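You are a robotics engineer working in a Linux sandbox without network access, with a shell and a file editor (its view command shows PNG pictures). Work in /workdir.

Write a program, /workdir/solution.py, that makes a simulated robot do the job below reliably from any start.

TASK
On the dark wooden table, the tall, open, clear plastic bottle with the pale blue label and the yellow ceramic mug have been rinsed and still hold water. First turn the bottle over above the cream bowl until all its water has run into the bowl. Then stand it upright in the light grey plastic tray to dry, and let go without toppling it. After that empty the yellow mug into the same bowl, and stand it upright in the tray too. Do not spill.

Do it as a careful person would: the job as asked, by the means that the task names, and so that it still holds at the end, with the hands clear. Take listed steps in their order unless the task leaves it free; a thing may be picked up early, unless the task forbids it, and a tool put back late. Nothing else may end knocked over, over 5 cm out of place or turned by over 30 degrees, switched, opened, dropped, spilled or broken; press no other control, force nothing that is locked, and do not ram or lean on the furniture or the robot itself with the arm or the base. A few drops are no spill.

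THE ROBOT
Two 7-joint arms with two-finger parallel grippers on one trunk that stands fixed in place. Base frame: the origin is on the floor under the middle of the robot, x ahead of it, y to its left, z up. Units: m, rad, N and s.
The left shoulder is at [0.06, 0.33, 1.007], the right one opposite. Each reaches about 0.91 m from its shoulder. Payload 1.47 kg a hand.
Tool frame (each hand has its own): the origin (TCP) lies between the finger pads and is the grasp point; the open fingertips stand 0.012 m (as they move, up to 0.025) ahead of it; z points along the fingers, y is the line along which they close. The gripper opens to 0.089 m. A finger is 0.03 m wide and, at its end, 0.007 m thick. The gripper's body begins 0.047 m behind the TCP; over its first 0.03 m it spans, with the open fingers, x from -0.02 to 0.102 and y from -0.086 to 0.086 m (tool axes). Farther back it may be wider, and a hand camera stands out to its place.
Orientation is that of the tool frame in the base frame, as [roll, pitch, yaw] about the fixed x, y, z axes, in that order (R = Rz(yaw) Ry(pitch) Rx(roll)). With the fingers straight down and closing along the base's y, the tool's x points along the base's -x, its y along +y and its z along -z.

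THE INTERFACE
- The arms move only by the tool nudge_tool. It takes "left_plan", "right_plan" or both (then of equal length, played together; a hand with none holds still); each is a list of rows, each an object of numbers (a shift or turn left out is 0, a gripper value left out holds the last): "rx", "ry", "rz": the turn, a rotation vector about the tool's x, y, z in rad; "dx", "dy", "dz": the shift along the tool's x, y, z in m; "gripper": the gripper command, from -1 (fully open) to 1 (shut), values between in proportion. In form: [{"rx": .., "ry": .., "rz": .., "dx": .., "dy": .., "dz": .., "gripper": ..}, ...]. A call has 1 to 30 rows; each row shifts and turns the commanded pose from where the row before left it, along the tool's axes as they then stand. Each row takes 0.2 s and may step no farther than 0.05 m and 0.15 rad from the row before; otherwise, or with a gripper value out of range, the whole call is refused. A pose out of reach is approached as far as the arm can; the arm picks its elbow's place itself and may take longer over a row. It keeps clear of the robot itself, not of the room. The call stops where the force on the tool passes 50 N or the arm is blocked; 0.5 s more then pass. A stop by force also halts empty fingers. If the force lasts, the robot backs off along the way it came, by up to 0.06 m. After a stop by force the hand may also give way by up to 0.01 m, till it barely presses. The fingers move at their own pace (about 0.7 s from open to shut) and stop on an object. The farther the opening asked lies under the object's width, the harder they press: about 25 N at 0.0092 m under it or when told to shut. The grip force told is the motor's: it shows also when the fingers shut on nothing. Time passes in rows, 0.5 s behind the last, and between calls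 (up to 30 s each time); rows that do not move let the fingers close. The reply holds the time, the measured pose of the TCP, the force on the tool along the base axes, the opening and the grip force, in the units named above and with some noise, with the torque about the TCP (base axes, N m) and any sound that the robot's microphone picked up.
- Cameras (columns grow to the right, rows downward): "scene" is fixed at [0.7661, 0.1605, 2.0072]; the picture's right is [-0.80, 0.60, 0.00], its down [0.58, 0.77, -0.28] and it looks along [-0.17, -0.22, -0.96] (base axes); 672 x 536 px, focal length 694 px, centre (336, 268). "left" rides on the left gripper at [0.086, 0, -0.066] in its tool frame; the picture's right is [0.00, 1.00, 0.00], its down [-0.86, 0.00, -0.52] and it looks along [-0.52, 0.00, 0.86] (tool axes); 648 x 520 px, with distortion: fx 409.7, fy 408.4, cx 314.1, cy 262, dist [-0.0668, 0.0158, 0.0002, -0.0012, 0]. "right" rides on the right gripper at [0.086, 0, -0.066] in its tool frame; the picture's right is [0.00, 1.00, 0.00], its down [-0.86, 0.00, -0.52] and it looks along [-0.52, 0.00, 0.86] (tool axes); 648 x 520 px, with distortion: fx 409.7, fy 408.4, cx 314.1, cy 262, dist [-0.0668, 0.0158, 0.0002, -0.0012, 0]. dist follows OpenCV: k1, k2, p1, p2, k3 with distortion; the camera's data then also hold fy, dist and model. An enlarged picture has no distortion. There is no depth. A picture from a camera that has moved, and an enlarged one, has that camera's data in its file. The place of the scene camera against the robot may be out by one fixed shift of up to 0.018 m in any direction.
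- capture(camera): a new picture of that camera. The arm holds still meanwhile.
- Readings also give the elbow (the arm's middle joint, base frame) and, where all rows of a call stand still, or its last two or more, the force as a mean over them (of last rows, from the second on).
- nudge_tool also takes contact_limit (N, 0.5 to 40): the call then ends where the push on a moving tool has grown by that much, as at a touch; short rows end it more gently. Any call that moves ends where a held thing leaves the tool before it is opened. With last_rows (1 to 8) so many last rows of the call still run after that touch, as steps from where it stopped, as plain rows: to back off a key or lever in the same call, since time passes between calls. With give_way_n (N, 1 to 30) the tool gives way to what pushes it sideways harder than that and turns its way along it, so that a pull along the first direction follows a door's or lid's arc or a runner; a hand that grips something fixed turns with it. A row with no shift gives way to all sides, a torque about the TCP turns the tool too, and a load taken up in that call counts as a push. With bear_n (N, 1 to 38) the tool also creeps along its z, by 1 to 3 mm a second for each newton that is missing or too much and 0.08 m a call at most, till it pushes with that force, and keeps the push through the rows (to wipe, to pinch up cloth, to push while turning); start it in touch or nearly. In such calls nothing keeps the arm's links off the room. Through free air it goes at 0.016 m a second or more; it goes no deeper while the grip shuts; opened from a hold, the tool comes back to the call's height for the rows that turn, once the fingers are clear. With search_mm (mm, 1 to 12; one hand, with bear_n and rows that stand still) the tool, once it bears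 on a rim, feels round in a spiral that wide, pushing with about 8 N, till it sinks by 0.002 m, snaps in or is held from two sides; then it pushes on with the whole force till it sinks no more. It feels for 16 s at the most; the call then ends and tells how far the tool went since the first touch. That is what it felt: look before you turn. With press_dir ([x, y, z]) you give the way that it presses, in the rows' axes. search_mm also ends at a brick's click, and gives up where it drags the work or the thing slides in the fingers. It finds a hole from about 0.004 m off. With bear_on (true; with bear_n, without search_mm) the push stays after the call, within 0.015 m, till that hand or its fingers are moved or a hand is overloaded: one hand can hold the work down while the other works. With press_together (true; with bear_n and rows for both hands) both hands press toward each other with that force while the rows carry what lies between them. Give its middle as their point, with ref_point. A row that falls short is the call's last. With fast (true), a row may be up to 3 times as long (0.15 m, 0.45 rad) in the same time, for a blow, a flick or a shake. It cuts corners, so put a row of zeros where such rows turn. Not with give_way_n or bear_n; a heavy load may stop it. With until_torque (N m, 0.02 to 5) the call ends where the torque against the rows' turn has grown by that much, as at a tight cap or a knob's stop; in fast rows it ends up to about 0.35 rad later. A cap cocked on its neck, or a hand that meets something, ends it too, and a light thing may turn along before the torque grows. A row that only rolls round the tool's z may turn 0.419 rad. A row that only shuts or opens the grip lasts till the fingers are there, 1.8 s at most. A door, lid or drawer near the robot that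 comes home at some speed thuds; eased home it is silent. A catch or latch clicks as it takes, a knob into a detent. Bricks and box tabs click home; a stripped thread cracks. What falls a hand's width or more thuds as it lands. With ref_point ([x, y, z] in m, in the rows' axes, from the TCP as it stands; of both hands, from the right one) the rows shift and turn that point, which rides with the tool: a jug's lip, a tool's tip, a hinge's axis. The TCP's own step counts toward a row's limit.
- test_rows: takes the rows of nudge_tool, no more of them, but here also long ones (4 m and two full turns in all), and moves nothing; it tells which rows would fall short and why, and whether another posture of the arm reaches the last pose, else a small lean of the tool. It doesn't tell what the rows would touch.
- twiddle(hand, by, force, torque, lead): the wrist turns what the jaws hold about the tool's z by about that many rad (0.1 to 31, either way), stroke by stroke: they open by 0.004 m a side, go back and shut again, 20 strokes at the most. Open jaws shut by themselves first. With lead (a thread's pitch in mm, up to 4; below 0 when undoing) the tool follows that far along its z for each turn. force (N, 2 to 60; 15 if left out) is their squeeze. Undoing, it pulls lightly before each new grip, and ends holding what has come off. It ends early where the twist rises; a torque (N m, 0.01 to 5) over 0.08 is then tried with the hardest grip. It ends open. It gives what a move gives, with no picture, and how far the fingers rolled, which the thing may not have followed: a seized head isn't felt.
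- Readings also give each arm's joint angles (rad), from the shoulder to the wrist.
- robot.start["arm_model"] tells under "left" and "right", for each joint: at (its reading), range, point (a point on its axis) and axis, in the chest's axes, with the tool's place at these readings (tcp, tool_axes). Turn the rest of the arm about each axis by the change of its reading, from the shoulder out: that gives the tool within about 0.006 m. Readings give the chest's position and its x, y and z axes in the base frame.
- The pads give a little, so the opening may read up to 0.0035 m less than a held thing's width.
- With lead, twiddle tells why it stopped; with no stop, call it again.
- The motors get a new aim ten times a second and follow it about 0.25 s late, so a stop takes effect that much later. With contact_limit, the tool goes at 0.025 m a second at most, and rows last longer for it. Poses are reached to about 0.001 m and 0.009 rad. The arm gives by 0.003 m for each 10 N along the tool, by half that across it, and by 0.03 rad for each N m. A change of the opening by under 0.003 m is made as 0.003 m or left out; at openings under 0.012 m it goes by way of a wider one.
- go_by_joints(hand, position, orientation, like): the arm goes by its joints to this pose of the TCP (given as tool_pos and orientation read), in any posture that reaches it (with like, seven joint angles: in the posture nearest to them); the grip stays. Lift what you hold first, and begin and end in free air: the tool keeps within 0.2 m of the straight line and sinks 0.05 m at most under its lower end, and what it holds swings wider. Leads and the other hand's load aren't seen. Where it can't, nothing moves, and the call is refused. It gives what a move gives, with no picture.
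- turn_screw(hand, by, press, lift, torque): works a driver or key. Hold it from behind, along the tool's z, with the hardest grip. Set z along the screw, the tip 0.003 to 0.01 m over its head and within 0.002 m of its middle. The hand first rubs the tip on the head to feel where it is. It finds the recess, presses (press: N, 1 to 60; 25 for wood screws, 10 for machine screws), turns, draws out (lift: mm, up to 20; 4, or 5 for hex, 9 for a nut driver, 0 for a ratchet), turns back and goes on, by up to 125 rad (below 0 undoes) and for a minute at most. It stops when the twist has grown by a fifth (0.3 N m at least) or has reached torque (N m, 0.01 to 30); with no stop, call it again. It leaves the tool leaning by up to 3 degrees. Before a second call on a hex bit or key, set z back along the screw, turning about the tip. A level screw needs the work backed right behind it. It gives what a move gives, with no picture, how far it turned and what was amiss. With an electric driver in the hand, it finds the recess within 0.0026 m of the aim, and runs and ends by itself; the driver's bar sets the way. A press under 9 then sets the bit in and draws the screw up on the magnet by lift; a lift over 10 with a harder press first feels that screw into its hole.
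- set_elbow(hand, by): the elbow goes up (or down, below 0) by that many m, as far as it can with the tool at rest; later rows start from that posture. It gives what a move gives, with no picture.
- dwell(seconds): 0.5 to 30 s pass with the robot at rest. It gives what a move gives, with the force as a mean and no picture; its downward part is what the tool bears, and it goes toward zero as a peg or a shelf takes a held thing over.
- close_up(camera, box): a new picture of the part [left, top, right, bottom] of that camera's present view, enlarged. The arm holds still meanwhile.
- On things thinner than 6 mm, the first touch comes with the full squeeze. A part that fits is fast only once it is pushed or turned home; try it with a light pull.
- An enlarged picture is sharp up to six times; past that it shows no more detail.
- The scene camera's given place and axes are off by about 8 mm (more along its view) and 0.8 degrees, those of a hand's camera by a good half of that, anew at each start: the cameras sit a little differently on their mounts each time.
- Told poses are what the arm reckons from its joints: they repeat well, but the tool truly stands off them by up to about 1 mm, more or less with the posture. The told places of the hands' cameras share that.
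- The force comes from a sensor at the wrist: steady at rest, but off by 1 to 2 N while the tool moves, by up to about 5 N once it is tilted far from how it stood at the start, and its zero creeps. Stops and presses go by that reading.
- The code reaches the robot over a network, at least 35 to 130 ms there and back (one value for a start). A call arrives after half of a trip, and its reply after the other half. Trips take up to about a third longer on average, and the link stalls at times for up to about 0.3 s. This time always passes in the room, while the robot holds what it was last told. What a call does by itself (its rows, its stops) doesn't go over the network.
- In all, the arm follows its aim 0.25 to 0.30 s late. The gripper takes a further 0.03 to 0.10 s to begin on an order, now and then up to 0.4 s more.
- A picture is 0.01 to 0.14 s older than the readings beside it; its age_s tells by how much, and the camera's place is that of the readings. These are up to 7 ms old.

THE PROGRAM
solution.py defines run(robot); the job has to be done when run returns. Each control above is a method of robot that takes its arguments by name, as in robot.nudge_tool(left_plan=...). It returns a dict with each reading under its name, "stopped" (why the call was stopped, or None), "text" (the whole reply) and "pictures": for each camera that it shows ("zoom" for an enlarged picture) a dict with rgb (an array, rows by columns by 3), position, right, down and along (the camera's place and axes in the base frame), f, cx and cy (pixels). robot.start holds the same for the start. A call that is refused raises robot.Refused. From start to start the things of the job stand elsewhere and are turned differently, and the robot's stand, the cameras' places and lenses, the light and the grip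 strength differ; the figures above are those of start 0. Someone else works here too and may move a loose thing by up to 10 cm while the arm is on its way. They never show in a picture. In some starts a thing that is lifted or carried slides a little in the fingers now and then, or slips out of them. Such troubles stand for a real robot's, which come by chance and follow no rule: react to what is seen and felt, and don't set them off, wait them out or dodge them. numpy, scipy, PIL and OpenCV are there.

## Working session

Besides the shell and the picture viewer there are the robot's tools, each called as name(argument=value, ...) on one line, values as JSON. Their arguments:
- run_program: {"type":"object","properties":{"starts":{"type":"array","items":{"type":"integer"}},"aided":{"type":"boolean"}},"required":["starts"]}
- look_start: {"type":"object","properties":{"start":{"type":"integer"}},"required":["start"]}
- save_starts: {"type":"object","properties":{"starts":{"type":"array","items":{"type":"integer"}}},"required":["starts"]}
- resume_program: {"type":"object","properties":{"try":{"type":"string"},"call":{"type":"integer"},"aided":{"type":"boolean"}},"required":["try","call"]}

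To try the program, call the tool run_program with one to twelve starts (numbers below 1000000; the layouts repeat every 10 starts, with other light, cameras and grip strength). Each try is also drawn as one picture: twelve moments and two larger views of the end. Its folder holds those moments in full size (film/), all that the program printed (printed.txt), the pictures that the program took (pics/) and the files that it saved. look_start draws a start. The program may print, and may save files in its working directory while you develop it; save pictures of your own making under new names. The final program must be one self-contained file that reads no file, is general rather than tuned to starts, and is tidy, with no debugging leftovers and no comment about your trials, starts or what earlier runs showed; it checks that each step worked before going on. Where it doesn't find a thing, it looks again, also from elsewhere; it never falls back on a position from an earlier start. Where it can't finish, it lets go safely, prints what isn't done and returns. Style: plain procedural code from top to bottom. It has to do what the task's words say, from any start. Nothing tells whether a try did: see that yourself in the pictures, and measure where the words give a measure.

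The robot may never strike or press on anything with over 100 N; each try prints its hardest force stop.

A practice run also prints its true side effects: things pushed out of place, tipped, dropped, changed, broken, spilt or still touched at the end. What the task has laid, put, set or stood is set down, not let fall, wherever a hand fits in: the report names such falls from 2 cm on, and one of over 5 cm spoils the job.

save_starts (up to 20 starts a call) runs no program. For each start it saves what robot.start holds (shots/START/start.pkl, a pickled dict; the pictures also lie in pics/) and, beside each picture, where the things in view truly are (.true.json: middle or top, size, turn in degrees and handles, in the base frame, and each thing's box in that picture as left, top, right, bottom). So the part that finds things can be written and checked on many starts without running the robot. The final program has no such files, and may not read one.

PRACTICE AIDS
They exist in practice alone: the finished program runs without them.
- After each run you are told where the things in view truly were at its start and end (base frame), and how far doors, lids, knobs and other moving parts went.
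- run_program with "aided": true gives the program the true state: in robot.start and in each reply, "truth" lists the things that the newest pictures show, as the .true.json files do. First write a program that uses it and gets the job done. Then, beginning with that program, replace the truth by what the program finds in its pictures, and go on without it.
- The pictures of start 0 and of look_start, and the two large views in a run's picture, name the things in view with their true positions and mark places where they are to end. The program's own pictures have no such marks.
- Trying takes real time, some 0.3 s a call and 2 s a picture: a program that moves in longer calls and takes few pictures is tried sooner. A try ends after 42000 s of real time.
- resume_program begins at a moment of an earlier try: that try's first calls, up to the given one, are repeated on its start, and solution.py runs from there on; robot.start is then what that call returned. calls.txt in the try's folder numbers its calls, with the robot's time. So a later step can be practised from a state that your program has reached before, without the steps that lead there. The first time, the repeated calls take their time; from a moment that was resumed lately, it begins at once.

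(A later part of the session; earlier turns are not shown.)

View /workdir/view/hands0.png

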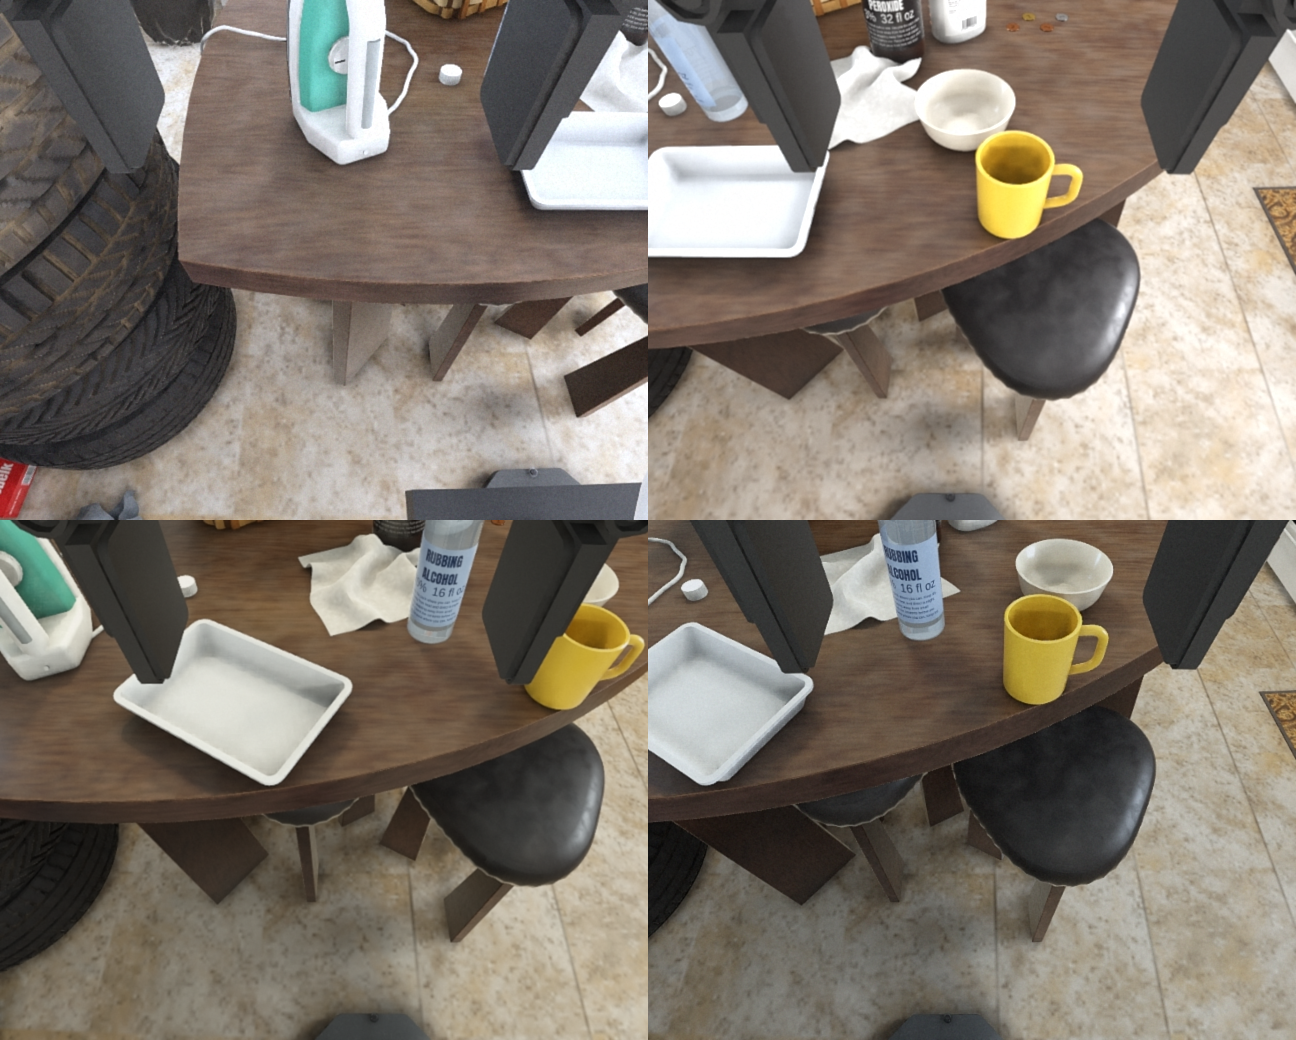

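View /workdir/view/scenes3.png

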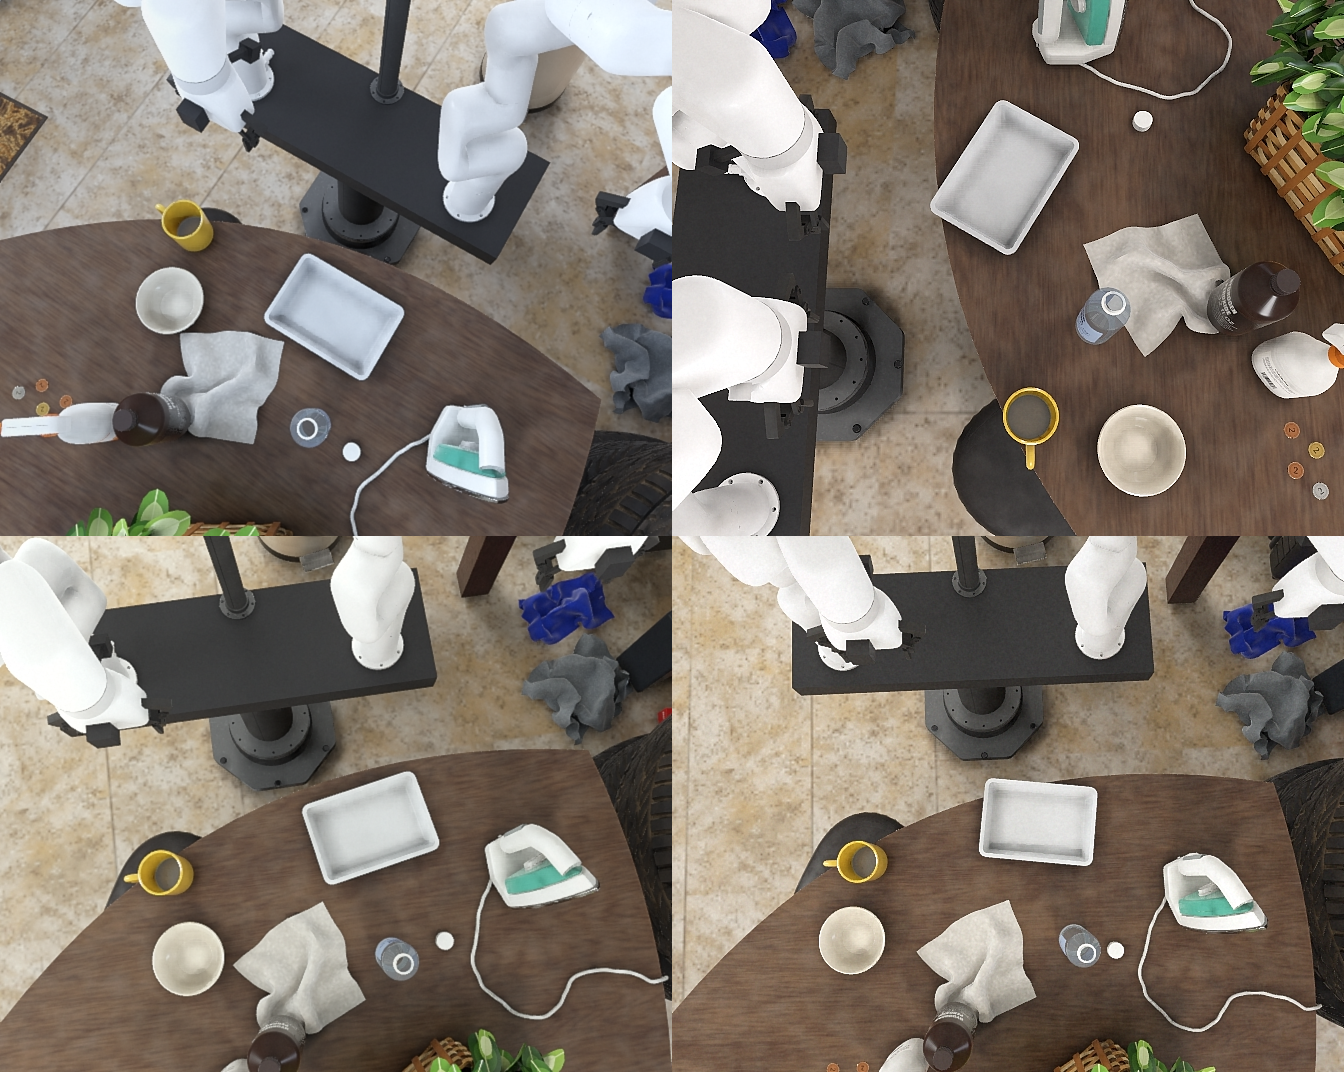

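```bash
mkdir -p /workdir/dev; cd /workdir/dev; cat > kin.py <<'EOF'
import numpy as np
from scipy.spatial.transform import Rotation as Rot

def rot(v):
    v=np.asarray(v,float); a=np.linalg.norm(v)
    if a<1e-12: return np.eye(3)
    k=v/a; K=np.array([[0,-k[2],k[1]],[k[2],0,-k[0]],[-k[1],k[0],0]])
    return np.eye(3)+np.sin(a)*K+(1-np.cos(a))*K@K
def logr(R): return Rot.from_matrix(R).as_rotvec()
def arm_of(start,hand):
    m=start['arm_model'][hand]; c=np.array(start['chest position'])
    ax=np.array(m['axis']); ax/=np.linalg.norm(ax,axis=1)[:,None]
    R0=np.array(m['tool_axes']).T
    u,_,vt=np.linalg.svd(R0)
    return dict(at=np.array(m['at']),lo=np.array(m['range'])[:,0],hi=np.array(m['range'])[:,1],pt=np.array(m['point'])+c,ax=ax,p=np.array(m['tcp'])+c,R=u@vt)
def fk(A,q):
    R=np.eye(3);t=np.zeros(3);P=[];X=[]
    for i in range(7):
        p=R@A['pt'][i]+t;a=R@A['ax'][i];P.append(p);X.append(a)
        Ri=rot(a*(q[i]-A['at'][i]));R=Ri@R;t=Ri@(t-p)+p
    return R@A['p']+t,R@A['R'],np.array(P),np.array(X)
def ik(A,q,p,R,n=40):
    q=np.array(q,float)
    for _ in range(n):
        pp,RR,P,X=fk(A,q)
        e=np.r_[p-pp,0.3*logr(R@RR.T)]
        if np.linalg.norm(e)<1e-4: break
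        J=np.vstack([np.cross(X,pp-P).T,0.3*X.T])
        d=J.T@np.linalg.solve(J@J.T+1e-4*np.eye(6),e)
        d*=min(1,0.4/np.abs(d).max())
        q=np.clip(q+d,A['lo'],A['hi'])
    return q,np.linalg.norm(e)
def side(yaw,pitch=0.0):
    z=np.array([np.cos(yaw)*np.cos(pitch),np.sin(yaw)*np.cos(pitch),-np.sin(pitch)])
    y=np.array([np.sin(yaw),-np.cos(yaw),0]); return np.column_stack([np.cross(y,z),y,z])
EOF
cat > t1.py <<'EOF'
import pickle,numpy as np
from kin import *
np.set_printoptions(precision=3,suppress=True,linewidth=160)
s=pickle.load(open('../shots/1/start.pkl','rb'))
for h in ['left','right']:
    A=arm_of(s,h); p,R,P,X=fk(A,np.zeros(7)); print(h,p,'\n',R,'\n',np.hstack([P,X]))
A=arm_of(s,'left')
rng=np.random.default_rng(0)
for yaw in [-0.7,-0.2,0.3]:
    sols=[]
    for k in range(150):
        q0=rng.uniform(A['lo'],A['hi'])
        q,e=ik(A,q0,np.array([0.715,0.22,1.05]),side(yaw,0.05),60)
        if e<1e-3:
            _,_,P,X=fk(A,q); sols.append((P[3,2],q,P[4]))
    sols.sort(key=lambda t:-t[0]); print('yaw',yaw,len(sols))
    for z,q,W in sols[:14]: print('  elbow z %.3f'%z,q,W)
EOF
python3 t1.py
```

```text
left [-0.041  0.33   1.889] 
 [[-1. -0. -0.]
 [ 0. -1. -0.]
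 [-0. -0.  1.]] 
 [[ 0.06   0.33   1.007  0.     0.    -1.   ]
 [ 0.06   0.33   1.007 -0.     1.     0.   ]
 [ 0.06   0.33   1.3    0.    -0.    -1.   ]
 [ 0.113  0.33   1.3   -0.     1.    -0.   ]
 [ 0.035  0.33   1.643  0.    -0.    -1.   ]
 [ 0.035  0.33   1.643 -0.     1.     0.   ]
 [-0.041  0.33   1.74   0.     0.    -1.   ]]
right [-0.041 -0.33   1.889] 
 [[-1.  0. -0.]
 [-0. -1. -0.]
 [-0. -0.  1.]] 
 [[ 0.06  -0.33   1.007  0.     0.     1.   ]
 [ 0.06  -0.33   1.007  0.     1.     0.   ]
 [ 0.06  -0.33   1.3    0.    -0.     1.   ]
 [ 0.113 -0.33   1.3    0.     1.     0.   ]
 [ 0.035 -0.33   1.643 -0.     0.     1.   ]
 [ 0.035 -0.33   1.643 -0.     1.     0.   ]
 [-0.041 -0.33   1.74  -0.    -0.     1.   ]]
yaw -0.7 94
  elbow z 1.278 [ 0.172  0.254 -0.211  2.014  2.175  0.951 -2.416] [0.496 0.338 1.119]
  elbow z 1.277 [-0.228  0.257  0.227  2.003  2.137  0.872 -2.468] [0.498 0.341 1.122]
  elbow z 1.263 [ 2.272 -0.415 -2.171  1.972  2.051  0.664 -2.6  ] [0.504 0.347 1.127]
  elbow z 1.262 [ 0.901  0.432 -1.043  2.046  2.3    1.166 -2.26 ] [0.491 0.332 1.111]
  elbow z 1.258 [ 0.946  0.466 -1.1    2.051  2.319  1.193 -2.238] [0.49  0.332 1.109]
  elbow z 1.245 [ 2.118 -0.561 -1.946  1.951  2.005  0.528 -2.687] [0.508 0.351 1.131]
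  elbow z 1.238 [ 1.067  0.61  -1.273  2.067  2.396  1.296 -2.148] [0.487 0.329 1.104]
  elbow z 1.210 [-0.212  0.642  0.057  1.8   -1.04  -1.076  0.569] [0.55  0.412 0.998]
  elbow z 1.210 [ 3.054 -0.647  3.039  1.787 -1.004 -1.135  0.622] [0.553 0.415 1.001]
  elbow z 1.209 [-0.064  0.648 -0.132  1.786 -0.996 -1.145  0.632] [0.553 0.415 1.001]
  elbow z 1.199 [-2.929 -0.713  2.639  1.754 -0.893 -1.283  0.77 ] [0.558 0.421 1.008]
  elbow z 1.191 [ 0.31   0.758 -0.643  1.741 -0.843 -1.338  0.833] [0.561 0.423 1.011]
  elbow z 1.190 [-1.983 -0.874  1.691  2.095  2.548  1.455 -1.98 ] [0.483 0.324 1.093]
  elbow z 1.185 [-0.77   0.796  0.783  1.869 -1.175 -0.751  0.29 ] [0.538 0.398 0.99 ]
yaw -0.2 50
  elbow z 1.285 [-2.416 -0.21   2.553  2.055  3.041  0.619 -2.946] [0.474 0.254 1.137]
  elbow z 1.283 [ 0.864  0.233 -0.734  2.057  3.031  0.623 -2.899] [0.473 0.25  1.136]
  elbow z 1.244 [ 0.388  0.48  -0.303  2.159 -0.103 -1.013  0.189] [0.473 0.284 0.988]
  elbow z 1.243 [ 2.993 -0.485 -2.789  2.165 -0.031 -0.999 -0.146] [0.468 0.259 0.987]
  elbow z 1.242 [-0.206  0.496  0.423  2.165 -0.022 -0.998 -0.186] [0.467 0.256 0.988]
  elbow z 1.235 [-2.49  -0.548  2.507  2.153 -0.14  -1.029  0.383] [0.476 0.298 0.992]
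  elbow z 1.227 [ 2.642 -0.606 -2.334  2.164  0.036 -0.999 -0.443] [0.464 0.238 0.994]
  elbow z 1.227 [ 2.638 -0.608 -2.328  2.164  0.037 -0.999 -0.448] [0.464 0.238 0.994]
  elbow z 1.223 [ 0.816  0.635 -0.862  2.146 -0.168 -1.046  0.549] [0.478 0.309 0.998]
  elbow z 1.220 [-0.57   0.654  0.91   2.164  0.055 -1.002 -0.53 ] [0.463 0.232 0.997]
  elbow z 1.220 [-2.299 -0.655  2.242  2.144 -0.172 -1.05   0.582] [0.479 0.311 0.999]
  elbow z 1.213 [ 0.892  0.698 -0.976  2.141 -0.182 -1.058  0.65 ] [0.48  0.315 1.002]
  elbow z 1.209 [-0.642  0.721  1.022  2.162  0.079 -1.006 -0.639] [0.461 0.225 1.001]
  elbow z 1.206 [-0.656  0.737  1.047  2.161  0.084 -1.008 -0.665] [0.461 0.224 1.003]
yaw 0.3 94
  elbow z 1.280 [-2.896 -0.23  -3.054  2.03  -2.257  0.867  2.485] [0.469 0.192 1.123]
  elbow z 1.280 [-2.896 -0.23  -3.054  2.03  -2.257  0.867  2.485] [0.469 0.192 1.123]
  elbow z 1.280 [-2.896 -0.23  -3.054  2.03  -2.257  0.867  2.485] [0.469 0.192 1.123]
  elbow z 1.280 [-2.896 -0.23  -3.054  2.03  -2.257  0.867  2.485] [0.469 0.192 1.123]
  elbow z 1.280 [-3.    -0.233 -2.942  2.033 -2.265  0.885  2.47 ] [0.468 0.193 1.122]
  elbow z 1.280 [-3.054 -0.236 -2.883  2.035 -2.268  0.894  2.462] [0.468 0.194 1.121]
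  elbow z 1.279 [-0.167  0.26   0.535  2.043 -2.29   0.941  2.422] [0.467 0.196 1.12 ]
  elbow z 1.277 [ 0.862  0.275 -0.585  2.01  -2.215  0.751  2.583] [0.471 0.187 1.127]
  elbow z 1.277 [ 0.897  0.282 -0.624  2.009 -2.212  0.742  2.591] [0.471 0.186 1.127]
  elbow z 1.277 [-0.324  0.289  0.709  2.05  -2.307  0.977  2.391] [0.467 0.197 1.118]
  elbow z 1.276 [-2.202 -0.292  2.469  2.006 -2.208  0.73   2.6  ] [0.471 0.185 1.127]
  elbow z 1.238 [-1.747 -0.613  1.867  1.949 -2.158  0.445  2.861] [0.477 0.168 1.135]
  elbow z 1.219 [-2.597 -0.602  3.054  1.887  0.931 -1.044 -0.477] [0.487 0.113 0.995]
  elbow z 1.219 [-2.597 -0.602  3.054  1.887  0.931 -1.044 -0.477] [0.487 0.113 0.995]
```

```bash
cd /workdir/dev; cat > lib.py <<'EOF'
from PIL import Image
np.set_printoptions(precision=3,suppress=True,linewidth=200)
def pose(r,h): return np.array(r[h+'_tool_pos']),Rot.from_euler('xyz',r[h+'_orientation']).as_matrix()
def rows_through(p,R,poses,grip=None):
    rows=[]
    for p2,R2 in poses:
        d=R.T@(p2-p); w=logr(R.T@R2)
        row=dict(dx=d[0],dy=d[1],dz=d[2],rx=w[0],ry=w[1],rz=w[2])
        row={k:float(v) for k,v in row.items()}
        if grip is not None: row['gripper']=grip
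        rows.append(row); p,R=p2,R2
    return rows
def line(p,R,p2,R2,step=0.03,turn=0.1):
    w=logr(R.T@R2); n=int(np.ceil(1.5*max(np.linalg.norm(p2-p)/step,np.linalg.norm(w)/turn)))+1
    s=np.arange(1,n+1)/n; s=s*s*(3-2*s)
    return [(p+k*(p2-p),R@rot(k*w)) for k in s]
S={}
def log(r,h,tag=''):
    S['r']=r
    print(tag,'t%.1f'%r['time'],r['stopped'],np.array(r[h+'_tool_pos']),'q',np.array(r[h+'_joint angles']),'F',r[h+'_ft_force'],'T',r[h+'_torque'],'op',r[h+'_opening'],r[h+'_gripper_force'])
    return r
def follow(robot,h,poses,tag='',**kw):
    for i in range(0,len(poses),30):
        p,R=pose(S['r'],h)
        r=log(robot.nudge_tool(**{h+'_plan':rows_through(p,R,poses[i:i+30])},**kw),h,tag)
    return r
def goto(robot,h,p2,R2,tag='',step=0.03,turn=0.1,**kw):
    p,R=pose(S['r'],h)
    return follow(robot,h,line(p,R,np.array(p2),R2,step,turn),tag,**kw)
def joints(robot,h,p,R,like=None,tag='gbj'):
    kw={} if like is None else dict(like=[float(x) for x in like])
    return log(robot.go_by_joints(hand=h,position=[float(x) for x in p],orientation=[float(x) for x in Rot.from_matrix(R).as_euler('xyz')],**kw),h,tag)
def grip(robot,h,g): return log(robot.nudge_tool(**{h+'_plan':[dict(gripper=g)]}),h,'grip')
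def thing(r,name):
    t=r['truth']
    if isinstance(t,dict): t=t.get('things',t)
    return [x for x in t if name in x['name']][0]
def snap(robot,cam,name,box=None):
    import pickle
    r=robot.capture(camera=cam) if box is None else robot.close_up(camera=cam,box=box)
    p=r['pictures'][cam if box is None else 'zoom']
    Image.fromarray(p['rgb']).save(name+'.png'); pickle.dump((p,{k:v for k,v in r.items() if k!='pictures'}),open(name+'.pkl','wb'))
    return r
EOF
cat > e1.py <<'EOF'
def run(robot):
    s=robot.start; S['r']=s
    print(s['truth'])
    b=np.array(thing(s,'bottle')['centre']); w=np.array(thing(s,'bowl')['centre']); t=np.array(thing(s,'tray')['centre'])
    h='left'; A=arm_of(s,h)
    R=side(0.1,0.05); g=np.array([b[0],b[1],1.05]); pre=g-0.09*R[:,2]+[0,0,0.1]
    q,e=ik(A,[0.2,0.25,0.0,2.03,-2.4,0.8,2.5],pre,R); print(q,e)
    r=joints(robot,h,pre,R,q); print(r['text']); print(r.keys())
    # the right hand watches
    Rr=side(0.9,-0.15); 
    snap(robot,'right','a0');snap(robot,'left','a1');snap(robot,'scene','a2')
    goto(robot,h,g-0.09*R[:,2],R,'down'); snap(robot,'left','a3')
    goto(robot,h,g,R,'in'); snap(robot,'left','a4')
    log(robot.dwell(seconds=1),h,'dwell')
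    grip(robot,h,1); snap(robot,'left','a5')
    r=goto(robot,h,g+[0,0,0.1],R,'up'); print(r['text']); log(robot.dwell(seconds=1),h,'dwell')
    H=1.168-1.05
    yaw=-0.15; R0=side(yaw,0.05); d=np.array([np.sin(yaw),-np.cos(yaw),0]); ax=np.cross([0,0,1],d)
    a_t=R.T@np.array([0,0,1.0])
    def at(th):
        Rt=rot(ax*th); a=Rt@[0,0,1]
        z=np.interp(th,[0,np.radians(60),np.radians(85),np.radians(120),np.pi],[1.26,1.15,1.085,1.06,1.05])
        mouth=np.array([w[0],w[1],z])-0.01*d
        return mouth-H*a,Rt@R0
    goto(robot,h,*at(0),'carry'); log(robot.dwell(seconds=1),h,'dwell'); snap(robot,'scene','b0')
    th0=0
    for th in [30,60,70,80,85,90,95,100,110,120,135,150,165]:
        th=np.radians(th); n=int(np.ceil((th-th0)/0.04))
        follow(robot,h,[at(x) for x in np.linspace(th0,th,n+1)[1:]],'pour%d'%round(np.degrees(th))); th0=th
        r=log(robot.dwell(seconds=1),h,'   dwell')
        if th>1.3:
            snap(robot,'right','c%d'%round(np.degrees(th))); snap(robot,'scene','d%d'%round(np.degrees(th)))
    print(r['text'])
    follow(robot,h,[at(x) for x in np.linspace(th0,0,40)[1:]],'back'); log(robot.dwell(seconds=1),h,'dwell')
    R=side(0.0,0.05)
    goto(robot,h,[t[0],t[1]+0.045,1.12],R,'totray')
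    r=goto(robot,h,[t[0],t[1]+0.045,1.045],R,'set',contact_limit=4); print(r['text'])
    grip(robot,h,-1)
    p,R=pose(S['r'],h); goto(robot,h,p-0.08*R[:,2],R,'out')
    r=snap(robot,'scene','z'); print(r['truth'])
EOF
cat kin.py lib.py e1.py > ../solution.py
```

```text
(no output)
```

run_program(starts=[1], aided=true)

```text
start 1: the program ran to its end; ended at 98 s after 70 calls; force stops 0; side effects: none; picture: runs/002_start1/film.png
truly, at the start (base frame, m): rubbing alcohol bottle middle [0.715, 0.22, 1.059], turned 161.0 degrees; prep bowl middle [0.719, -0.155, 0.978], turned 46.0 degrees; takeout tray middle [0.524, 0.172, 0.967], turned -91.0 degrees; yellow mug middle [0.57, -0.189, 0.998], turned -90.0 degrees
truly, at the end (base frame, m): rubbing alcohol bottle middle [0.521, 0.216, 1.063], turned 165.0 degrees; prep bowl middle [0.719, -0.155, 0.978], turned 46.0 degrees; takeout tray middle [0.524, 0.172, 0.967], turned -91.0 degrees; yellow mug middle [0.57, -0.189, 0.998], turned -90.0 degrees; rubbing alcohol bottle cap middle [0.77, 0.33, 0.958], turned -90.0 degrees; white rag middle [0.795, 0.049, 0.959], its own corners [[0.66, 0.117, 0.951], [0.757, -0.077, 0.951], [0.927, -0.002, 0.95], [0.857, 0.164, 0.951]], 74% lying open
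d pose now lies on the row's line, as far along as the tool got [0.524 0.217 1.059] q [ 0.382 -0.454 -0.033  2.697 -2.583  0.7    2.702] F [-0.1, -0.2, 0.1] T [0.04, 0.0, 0.06] op 0.0576 22.8
time: 94.7
left_tool_pos: [0.5237, 0.2166, 1.0593]
left_orientation: [3.107, -1.518, 0.03]
left_ft_force: [-0.1, -0.2, 0.1]
left_torque: [0.04, 0.0, 0.06]
left_opening: 0.0576
left_gripper_force: 22.8
left_joint angles: [0.382, -0.454, -0.033, 2.697, -2.583, 0.7, 2.702]
left_elbow: [-0.0152, 0.3622, 1.2929]
right_tool_pos: [0.3579, -0.1581, 1.2561]
right_orientation: [-3.142, 0.002, 3.142]
right_ft_force: [-0.2, 0.1, 0.3]
right_torque: [-0.02, -0.02, 0.0]
right_opening: 0.0888
right_gripper_force: 0.0
right_joint angles: [1.239, -0.302, -0.51, 1.436, -0.159, 1.965, -2.452]
right_elbow: [0.0701, -0.3789, 1.2999]
left joints allow a turn about the tool's z of: [6.283, -1.92]
chest position: [-0.0, 0.0001, 1.0071]
chest axes: [[1.0, 0.0, 0.0], [0.0, 1.0, 0.0], [0.0, 0.0, 1.0]]
stopped in row 5 (left hand): the force on the tool changed by as much as was asked; the commanded pose now lies on the row's line, as far along as the tool got
grip t96.0 None [0.524 0.216 1.059] q [ 0.382 -0.454 -0.033  2.697 -2.583  0.7    2.702] F [0.0, -0.4, 0.3] T [0.03, -0.01, 0.08] op 0.0888 0.0
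out t97.8 None [0.443 0.216 1.063] q [ 0.38  -0.82   0.056  2.922 -2.363  0.6    2.527] F [0.1, -0.4, 0.2] T [0.03, -0.02, 0.07] op 0.0888 0.0
[{'name': 'rubbing alcohol bottle', 'centre': [0.52, 0.216, 1.063], 'size': [0.062, 0.062, 0.218], 'yaw': 165.0, 'tilt': 0, 'foot_top_z': [0.954, 1.172]}, {'name': 'prep bowl', 'centre': [0.719, -0.155, 0.978], 'size': [0.13, 0.127, 0.056], 'yaw': 46.0, 'tilt': 0, 'foot_top_z': [0.95, 1.006]}, {'name': 'takeout tray', 'centre': [0.524, 0.172, 0.967], 'size': [0.22, 0.15, 0.035], 'yaw': -91.0, 'tilt': 0, 'foot_top_z': [0.95, 0.985]}, {'name': 'yellow mug', 'centre': [0.57, -0.189, 0.998], 'size': [0.117, 0.078, 0.095], 'yaw': -90.0, 'tilt': 0, 'foot_top_z': [0.95, 1.045], 'handles': [[0.57, -0.24, 1.004]]}, {'name': 'rubbing alcohol bottle cap', 'centre': [0.77, 0.33, 0.958], 'size': [0.032, 0.032, 0.016], 'yaw': -90.0, 'tilt': 0, 'foot_top_z': [0.95, 0.966]}, {'name': 'white rag', 'centre': [0.795, 0.049, 0.959], 'corners': [[0.927, -0.002, 0.95], [0.857, 0.164, 0.951], [0.66, 0.117, 0.951], [0.757, -0.077, 0.951]], 'top_z': 0.986, 'own_corners': [[0.66, 0.117, 0.951], [0.757, -0.077, 0.951], [0.927, -0.002, 0.95], [0.857, 0.164, 0.951]], 'lies_open': 0.74}]
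```

```bash
cd /workdir; ls runs runs/002_start1 runs/002_start1/film; grep -v -E '^(left|right|chest|time)' runs/002_start1/printed.txt | cut -c1-230 | sed -n 2,60p; grep allow runs/002_start1/printed.txt
```

```text
runs:
002_start1

runs/002_start1:
a0.pkl
a0.png
a1.pkl
a1.png
a2.pkl
a2.png
a3.pkl
a3.png
a4.pkl
a4.png
a5.pkl
a5.png
b0.pkl
b0.png
c100.pkl
c100.png
c110.pkl
c110.png
c120.pkl
c120.png
c135.pkl
c135.png
c150.pkl
c150.png
c165.pkl
c165.png
c80.pkl
c80.png
c85.pkl
c85.png
c90.pkl
c90.png
c95.pkl
c95.png
calls.txt
d100.pkl
d100.png
d110.pkl
d110.png
d120.pkl
d120.png
d135.pkl
d135.png
d150.pkl
d150.png
d165.pkl
d165.png
d80.pkl
d80.png
d85.pkl
d85.png
d90.pkl
d90.png
d95.pkl
d95.png
film
film.png
pics
printed.txt
solution.py
z.pkl
z.png

runs/002_start1/film:
00_0s.png
01_7s.png
02_18s.png
03_25s.png
04_37s.png
05_45s.png
06_55s.png
07_63s.png
08_71s.png
09_82s.png
10_98s.png
11_98s.png
[ 0.235 -0.211  0.048  2.233 -2.333  0.541  2.441] 3.725339538322764e-05
gbj t6.3 None [0.626 0.21  1.154] q [ 0.258 -0.209  0.03   2.236 -2.334  0.55   2.44 ] F [0.0, 0.1, 0.3] T [0.02, 0.0, 0.0] op 0.0888 0.1
dict_keys(['stopped', 'text', 'time', 'left_tool_pos', 'left_orientation', 'left_ft_force', 'left_torque', 'left_opening', 'left_gripper_force', 'left_joint angles', 'left_elbow', 'right_tool_pos', 'right_orientation', 'right_ft_f
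down t8.9 None [0.625 0.211 1.055] q [ 0.288 -0.079  0.04   2.368 -2.499  0.766  2.674] F [-0.2, 0.1, 0.3] T [0.02, -0.01, -0.01] op 0.0888 0.0
in t10.9 None [0.716 0.221 1.05 ] q [ 0.237  0.192  0.007  2.054 -2.602  0.7    2.728] F [-0.3, 0.0, 0.4] T [0.02, 0.01, 0.0] op 0.0888 0.0
dwell t12.8 None [0.715 0.221 1.05 ] q [ 0.237  0.19   0.007  2.056 -2.602  0.7    2.728] F [-0.2, 0.0, 0.3] T [0.02, 0.0, 0.0] op 0.0888 0.1
grip t14.5 None [0.715 0.221 1.05 ] q [ 0.237  0.19   0.007  2.056 -2.601  0.7    2.728] F [-0.4, -0.1, 0.4] T [0.03, 0.01, 0.01] op 0.0592 26.9
up t16.8 None [0.715 0.22  1.15 ] q [ 0.222  0.075 -0.005  1.925 -2.41   0.489  2.489] F [-0.2, 0.1, -1.0] T [0.03, -0.04, 0.0] op 0.0592 27.1
dwell t18.4 None [0.715 0.22  1.15 ] q [ 0.22   0.075 -0.005  1.925 -2.412  0.487  2.491] F [-0.1, 0.1, -1.0] T [0.03, -0.04, 0.0] op 0.0592 27.9
carry t23.0 None [ 0.721 -0.145  1.142] q [ 0.557  0.648  0.25   1.232 -2.012  0.681  1.974] F [-0.1, -0.1, -0.7] T [0.03, -0.01, 0.03] op 0.058 24.3
dwell t24.6 None [ 0.721 -0.145  1.142] q [ 0.557  0.648  0.25   1.234 -2.012  0.681  1.974] F [-0.1, -0.1, -0.6] T [0.04, 0.01, 0.04] op 0.058 24.5
pour30 t28.4 None [ 0.73  -0.086  1.104] q [ 0.55   0.557  0.136  1.438 -2.161  0.672  1.695] F [0.0, -0.2, -0.7] T [0.01, -0.01, 0.04] op 0.058 23.9
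   dwell t30.0 None [ 0.729 -0.087  1.103] q [ 0.55   0.557  0.136  1.438 -2.161  0.674  1.695] F [0.2, -0.2, -0.8] T [0.01, -0.02, 0.04] op 0.058 24.8
pour60 t33.4 None [ 0.736 -0.044  1.091] q [ 0.564  0.504  0.04   1.539 -2.257  0.656  1.316] F [0.0, -0.2, -0.8] T [0.0, -0.02, 0.04] op 0.058 24.3
   dwell t35.0 None [ 0.736 -0.044  1.091] q [ 0.564  0.504  0.04   1.539 -2.257  0.656  1.316] F [-0.1, -0.2, -0.8] T [0.0, -0.02, 0.04] op 0.058 24.9
pour70 t36.6 None [ 0.737 -0.036  1.083] q [ 0.576  0.501  0.01   1.566 -2.29   0.663  1.192] F [0.1, -0.2, -0.7] T [-0.01, -0.01, 0.05] op 0.058 24.3
   dwell t38.2 None [ 0.737 -0.036  1.083] q [ 0.576  0.501  0.01   1.564 -2.29   0.663  1.192] F [0.1, -0.3, -0.8] T [-0.01, -0.02, 0.05] op 0.058 24.5
pour80 t39.8 None [ 0.738 -0.03   1.078] q [ 0.595  0.503 -0.017  1.581 -2.321  0.679  1.059] F [-0.2, -0.1, -0.9] T [0.0, -0.02, 0.03] op 0.0576 24.0
   dwell t41.3 None [ 0.738 -0.03   1.078] q [ 0.593  0.503 -0.017  1.581 -2.321  0.679  1.061] F [-0.1, -0.2, -0.8] T [0.0, -0.02, 0.05] op 0.0576 24.0
pour85 t43.0 None [ 0.737 -0.029  1.075] q [ 0.607  0.504 -0.031  1.587 -2.309  0.684  0.969] F [-0.1, -0.1, -0.9] T [0.01, -0.03, 0.03] op 0.0576 23.0
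   dwell t44.6 None [ 0.738 -0.029  1.075] q [ 0.607  0.504 -0.031  1.587 -2.309  0.684  0.97 ] F [0.0, -0.1, -0.8] T [0.01, -0.02, 0.03] op 0.0576 24.0
pour90 t46.5 None [ 0.738 -0.028  1.082] q [ 0.613  0.496 -0.044  1.585 -2.325  0.672  0.906] F [0.1, -0.3, -0.9] T [0.0, -0.03, 0.05] op 0.0576 23.5
   dwell t48.1 None [ 0.738 -0.028  1.081] q [ 0.613  0.496 -0.044  1.585 -2.325  0.672  0.906] F [0.0, -0.1, -1.0] T [0.01, -0.05, 0.03] op 0.0576 23.6
pour95 t49.8 None [ 0.738 -0.03   1.088] q [ 0.625  0.492 -0.058  1.574 -2.318  0.665  0.803] F [0.1, -0.2, -0.9] T [0.04, -0.04, 0.05] op 0.0576 23.4
   dwell t51.4 None [ 0.738 -0.029  1.088] q [ 0.623  0.492 -0.058  1.576 -2.318  0.665  0.805] F [0.0, -0.2, -0.9] T [0.04, -0.03, 0.04] op 0.0576 23.3
pour100 t53.1 None [ 0.738 -0.03   1.095] q [ 0.635  0.487 -0.072  1.564 -2.286  0.651  0.686] F [0.0, -0.3, -0.9] T [0.04, -0.05, 0.05] op 0.0576 23.4
   dwell t54.7 None [ 0.738 -0.03   1.095] q [ 0.635  0.485 -0.072  1.564 -2.286  0.651  0.688] F [0.1, -0.3, -0.9] T [0.03, -0.06, 0.05] op 0.0576 23.6
pour110 t56.8 None [ 0.737 -0.036  1.109] q [ 0.658  0.482 -0.093  1.546 -2.288  0.644  0.524] F [0.2, 0.0, -0.7] T [0.04, -0.05, 0.03] op 0.0576 24.0
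   dwell t58.4 None [ 0.737 -0.035  1.108] q [ 0.656  0.482 -0.093  1.548 -2.288  0.644  0.524] F [0.3, -0.1, -0.6] T [0.03, -0.06, 0.03] op 0.0576 23.2
pour120 t60.6 None [ 0.736 -0.044  1.119] q [ 0.686  0.489 -0.115  1.515 -2.239  0.634  0.298] F [0.0, -0.1, -0.6] T [0.02, -0.06, 0.04] op 0.0576 23.1
   dwell t62.2 None [ 0.736 -0.044  1.119] q [ 0.686  0.489 -0.113  1.515 -2.241  0.634  0.298] F [0.0, -0.2, -0.6] T [0.02, -0.06, 0.05] op 0.0576 23.3
pour135 t64.9 None [ 0.733 -0.063  1.141] q [ 0.724  0.499 -0.141  1.457 -2.197  0.611 -0.005] F [0.2, -0.2, -0.4] T [0.02, -0.03, 0.05] op 0.0576 23.4
   dwell t66.5 None [ 0.733 -0.063  1.141] q [ 0.723  0.497 -0.141  1.457 -2.197  0.611 -0.005] F [0.1, -0.1, -0.3] T [0.03, -0.02, 0.03] op 0.0576 22.9
pour150 t69.2 None [ 0.729 -0.087  1.157] q [ 0.799  0.531 -0.215  1.379 -2.105  0.578 -0.333] F [0.0, 0.0, -0.3] T [0.03, -0.03, 0.02] op 0.0576 23.5
   dwell t70.7 None [ 0.729 -0.087  1.157] q [ 0.799  0.532 -0.213  1.379 -2.105  0.578 -0.332] F [0.1, -0.1, -0.4] T [0.02, -0.04, 0.04] op 0.0576 22.8
pour165 t73.4 None [ 0.725 -0.115  1.167] q [ 0.834  0.579 -0.227  1.295 -2.028  0.574 -0.661] F [0.2, -0.1, -0.4] T [0.03, -0.05, 0.03] op 0.0576 23.0
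   dwell t75.0 None [ 0.725 -0.115  1.167] q [ 0.834  0.578 -0.227  1.295 -2.03   0.574 -0.66 ] F [0.3, -0.1, -0.4] T [0.03, -0.04, 0.02] op 0.0576 23.5
back t82.3 None [ 0.732 -0.073  1.097] q [ 0.552  0.543  0.108  1.468 -2.18   0.663  1.588] F [0.1, -0.1, -0.2] T [0.03, -0.01, 0.03] op 0.0576 23.5
back t84.7 None [ 0.72  -0.145  1.141] q [ 0.557  0.644  0.25   1.243 -2.028  0.684  1.984] F [0.1, -0.1, -0.5] T [0.02, -0.05, 0.03] op 0.0576 23.2
dwell t86.3 None [ 0.72  -0.145  1.142] q [ 0.557  0.642  0.248  1.244 -2.03   0.684  1.984] F [0.1, -0.3, -0.4] T [0.02, -0.04, 0.06] op 0.0576 23.2
totray t91.3 None [0.522 0.217 1.119] q [ 0.333 -0.553 -0.014  2.608 -2.47   0.539  2.557] F [0.1, -0.2, -0.2] T [0.03, 0.0, 0.05] op 0.0576 23.0
set t94.7 stopped in row 5 (left hand): the force on the tool changed by as much as was asked; the commanded pose now lies on the row's line, as far along as the tool got [0.524 0.217 1.059] q [ 0.382 -0.454 -0.033  2.697 -2.583  
stopped in row 5 (left hand): the force on the tool changed by as much as was asked; the commanded pose now lies on the row's line, as far along as the tool got
grip t96.0 None [0.524 0.216 1.059] q [ 0.382 -0.454 -0.033  2.697 -2.583  0.7    2.702] F [0.0, -0.4, 0.3] T [0.03, -0.01, 0.08] op 0.0888 0.0
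out t97.8 None [0.443 0.216 1.063] q [ 0.38  -0.82   0.056  2.922 -2.363  0.6    2.527] F [0.1, -0.4, 0.2] T [0.03, -0.02, 0.07] op 0.0888 0.0
[{'name': 'rubbing alcohol bottle', 'centre': [0.52, 0.216, 1.063], 'size': [0.062, 0.062, 0.218], 'yaw': 165.0, 'tilt': 0, 'foot_top_z': [0.954, 1.172]}, {'name': 'prep bowl', 'centre': [0.719, -0.155, 0.978], 'size': [0.13, 0.12
left joints allow a turn about the tool's z of: [5.585, -0.524]
left joints allow a turn about the tool's z of: [6.283, -1.92]
```

View /workdir/runs/002_start1/film.png

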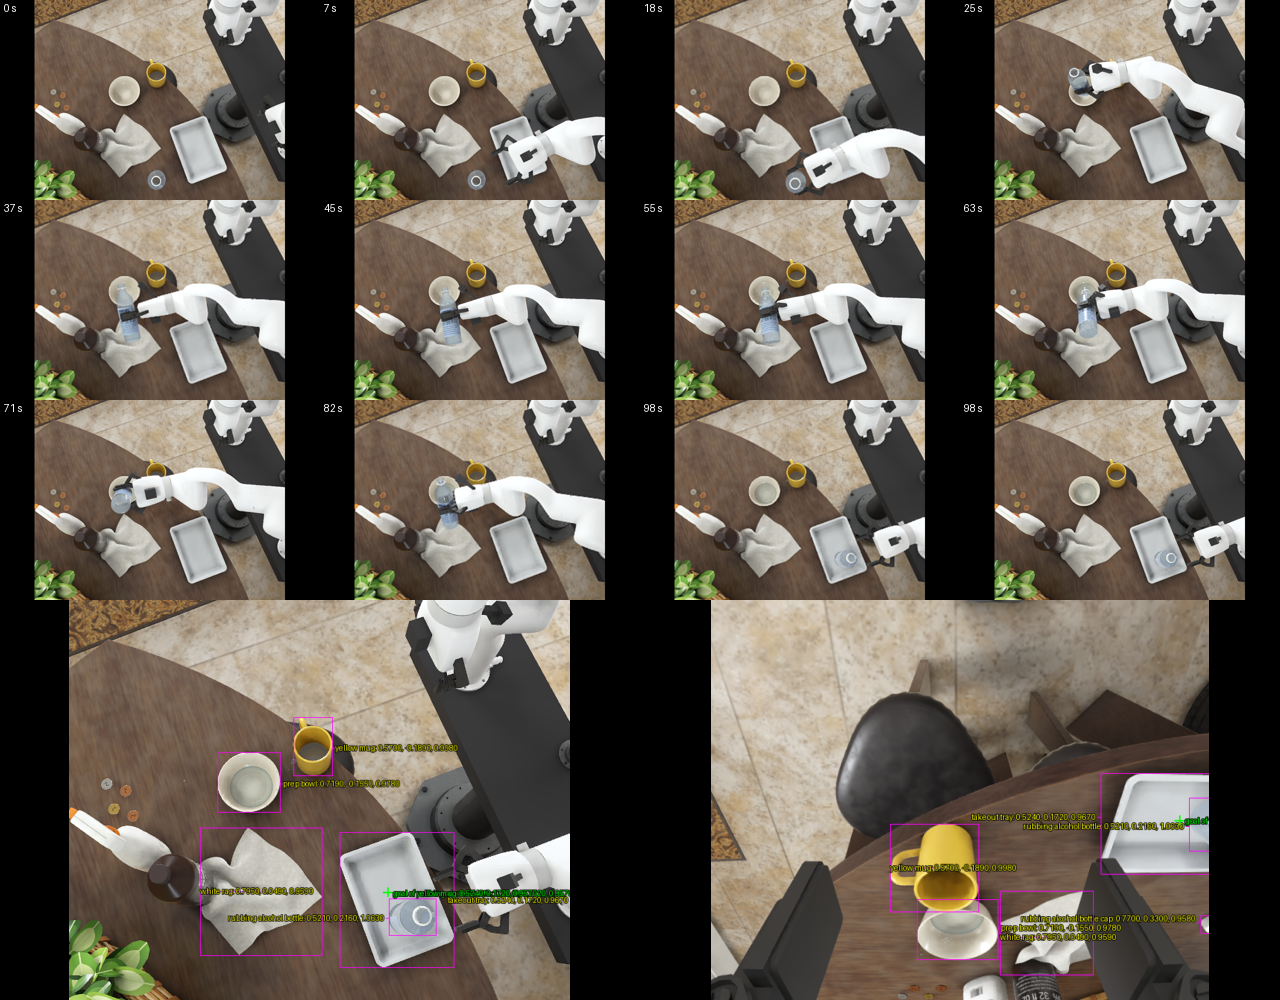

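```bash
cd /workdir; cat > dev/sheet.py <<'EOF'
import sys
from PIL import Image, ImageDraw
def sheet(out,files,cols=2,scale=1.0):
    ims=[]
    for f in files:
        crop=None;rot=False
        if '@' in f:
            f,c=f.split('@'); 
            if c=='r': rot=True
            else: crop=[int(x) for x in c.split(',')]
        im=Image.open(f).convert('RGB')
        if crop: im=im.crop(crop)
        if rot: im=im.rotate(180)
        im=im.resize((int(im.width*scale),int(im.height*scale)),Image.LANCZOS)
        ImageDraw.Draw(im).text((3,3),'/'.join(f.split('/')[-2:]),fill=(255,0,255)); ims.append(im)
    w=max(i.width for i in ims);h=max(i.height for i in ims)
    W=Image.new('RGB',(w*cols,h*((len(ims)+cols-1)//cols)))
    for j,i in enumerate(ims): W.paste(i,((j%cols)*w,(j//cols)*h))
    W.save(out)
if __name__=='__main__':
    sheet('/workdir/view/'+sys.argv[1]+'.png',sys.argv[4:],int(sys.argv[2]),float(sys.argv[3]))
EOF
cd runs/002_start1; python3 ../../dev/sheet.py s1 3 0.7 a1.png a3.png a5.png b0.png d95.png d110.png; python3 ../../dev/sheet.py s2 3 1.6 d100.png@130,130,400,400 d110.png@130,130,400,400 d120.png@130,130,400,400 d150.png@130,130,400,400 z.png@130,130,400,400 film/11_98s.png@0,0,270,270; python3 -c "
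from PIL import Image; print(Image.open('film/10_98s.png').size)"
```

```text
(640, 400)
```

View /workdir/view/s1.png

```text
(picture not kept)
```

View /workdir/view/s2.png

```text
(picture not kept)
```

```bash
cd /workdir/runs/002_start1; python3 ../../dev/sheet.py s2 4 1.5 d85.png@130,170,360,330 d90.png@130,170,360,330 d95.png@130,170,360,330 d100.png@130,170,360,330 c90.png@150,360,380,520 c95.png@150,360,380,520 c100.png@150,360,380,520 c110.png@150,360,380,520; cd ../../dev; cat > e2.py <<'EOF'
def run(robot):
    s=robot.start; S['r']=s
    # right hand looks along +y at the left hand
    A=arm_of(s,'right'); B=arm_of(s,'left')
    Rr=side(1.2,-0.5); pr=np.array([0.45,-0.2,1.35])
    cam=pr+Rr@[0.086,0,-0.066]; al=Rr@[-0.52,0,0.855]; print(cam,al)
    joints(robot,'right',pr,Rr)
    c=cam+0.5*al
    R=side(1.2-np.pi/2,0.0); g=c+0.14*R[:,2]
    q,e=ik(B,[0.2,0.25,0.0,2.03,2.4,0.8,-2.5],g,R); print(q,e)
    joints(robot,'left',g,R,q)
    snap(robot,'right','g0'); snap(robot,'scene','s0')
    goto(robot,'left',g,R@rot([0,0,-np.pi/2]))
    snap(robot,'right','g1'); snap(robot,'scene','s1')
    grip(robot,'left',-0.35)
    snap(robot,'right','g2')
    goto(robot,'left',g,R@rot([0,0,-np.pi]))
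    snap(robot,'right','g3')
EOF
cat kin.py lib.py e2.py > ../solution.py
```

```text
(no output)
```

run_program(starts=[1], aided=true)

```text
start 1: the program crashed; ended at 0 s after 1 calls; force stops 0; side effects: none; picture: runs/003_start1/film.png
truly, at the start (base frame, m): rubbing alcohol bottle middle [0.715, 0.22, 1.059], turned 161.0 degrees; prep bowl middle [0.719, -0.155, 0.978], turned 46.0 degrees; takeout tray middle [0.524, 0.172, 0.967], turned -91.0 degrees; yellow mug middle [0.57, -0.189, 0.998], turned -90.0 degrees
truly, at the end (base frame, m): rubbing alcohol bottle middle [0.715, 0.22, 1.059], turned 161.0 degrees; prep bowl middle [0.719, -0.155, 0.978], turned 46.0 degrees; takeout tray middle [0.524, 0.172, 0.967], turned -91.0 degrees; yellow mug middle [0.57, -0.189, 0.998], turned -90.0 degrees
[ 0.414 -0.292  1.394] [ 0.362  0.932 -0.046]
Traceback (most recent call last):
  File "solution.py", line 85, in run
    joints(robot,'right',pr,Rr)
    ~~~~~~^^^^^^^^^^^^^^^^^^^^^
  File "solution.py", line 67, in joints
    return log(robot.go_by_joints(hand=h,position=[float(x) for x in p],orientation=[float(x) for x in Rot.from_matrix(R).as_euler('xyz')],**kw),h,tag)
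               ~~~~~~~~~~~~~~~~~~^^^^^^^^^^^^^^^^^^^^^^^^^^^^^^^^^^^^^^^^^^^^^^^^^^^^^^^^^^^^^^^^^^^^^^^^^^^^^^^^^^^^^^^^^^^^^^^^^^^^^^^^^^^^^^^
Refused: it found no way there; nothing moved
```

View /workdir/view/s2.png

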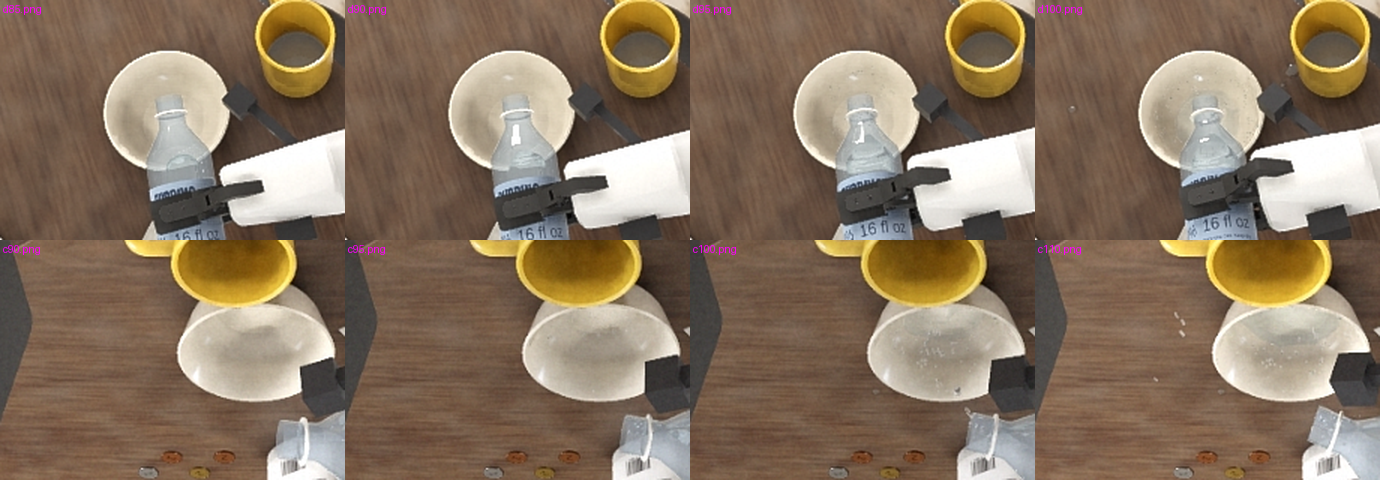

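```bash
cd /workdir/dev; cat > e2.py <<'EOF'
def run(robot):
    s=robot.start; S['r']=s
    B=arm_of(s,'left')
    R=side(0.1,0.0); g=np.array([0.76,0.2,1.36])
    q,e=ik(B,[0.2,0.25,0.0,2.03,-2.4,0.8,2.5],g,R); print(q,e)
    joints(robot,'left',g,R,q)
    def both(n): snap(robot,'scene','s'+n); snap(robot,'left','l'+n)
    both('0')
    grip(robot,'left',-0.32);both('1')
    grip(robot,'left',1);both('1b')
    grip(robot,'left',-1)
    goto(robot,'left',g,R@rot([0,0,np.pi/2]));both('2')
    goto(robot,'left',g,R@rot([0,0,np.pi]));both('3')
    goto(robot,'left',g,R@rot([0,0,1.5*np.pi]));both('4')
EOF
cat kin.py lib.py e2.py > ../solution.py
```

```text
(no output)
```

run_program(starts=[1], aided=true)

```text
start 1: the program crashed; ended at 0 s after 1 calls; force stops 0; side effects: none; picture: runs/004_start1/film.png
truly, at the start (base frame, m): rubbing alcohol bottle middle [0.715, 0.22, 1.059], turned 161.0 degrees; prep bowl middle [0.719, -0.155, 0.978], turned 46.0 degrees; takeout tray middle [0.524, 0.172, 0.967], turned -91.0 degrees; yellow mug middle [0.57, -0.189, 0.998], turned -90.0 degrees
truly, at the end (base frame, m): rubbing alcohol bottle middle [0.715, 0.22, 1.059], turned 161.0 degrees; prep bowl middle [0.719, -0.155, 0.978], turned 46.0 degrees; takeout tray middle [0.524, 0.172, 0.967], turned -91.0 degrees; yellow mug middle [0.57, -0.189, 0.998], turned -90.0 degrees
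[ 0.182  0.206 -0.007  1.366 -1.572  0.274  1.574] 1.0953318221175054e-07
Traceback (most recent call last):
  File "solution.py", line 84, in run
    joints(robot,'left',g,R,q)
    ~~~~~~^^^^^^^^^^^^^^^^^^^^
  File "solution.py", line 67, in joints
    return log(robot.go_by_joints(hand=h,position=[float(x) for x in p],orientation=[float(x) for x in Rot.from_matrix(R).as_euler('xyz')],**kw),h,tag)
               ~~~~~~~~~~~~~~~~~~^^^^^^^^^^^^^^^^^^^^^^^^^^^^^^^^^^^^^^^^^^^^^^^^^^^^^^^^^^^^^^^^^^^^^^^^^^^^^^^^^^^^^^^^^^^^^^^^^^^^^^^^^^^^^^^
Refused: it found no way there; nothing moved
```

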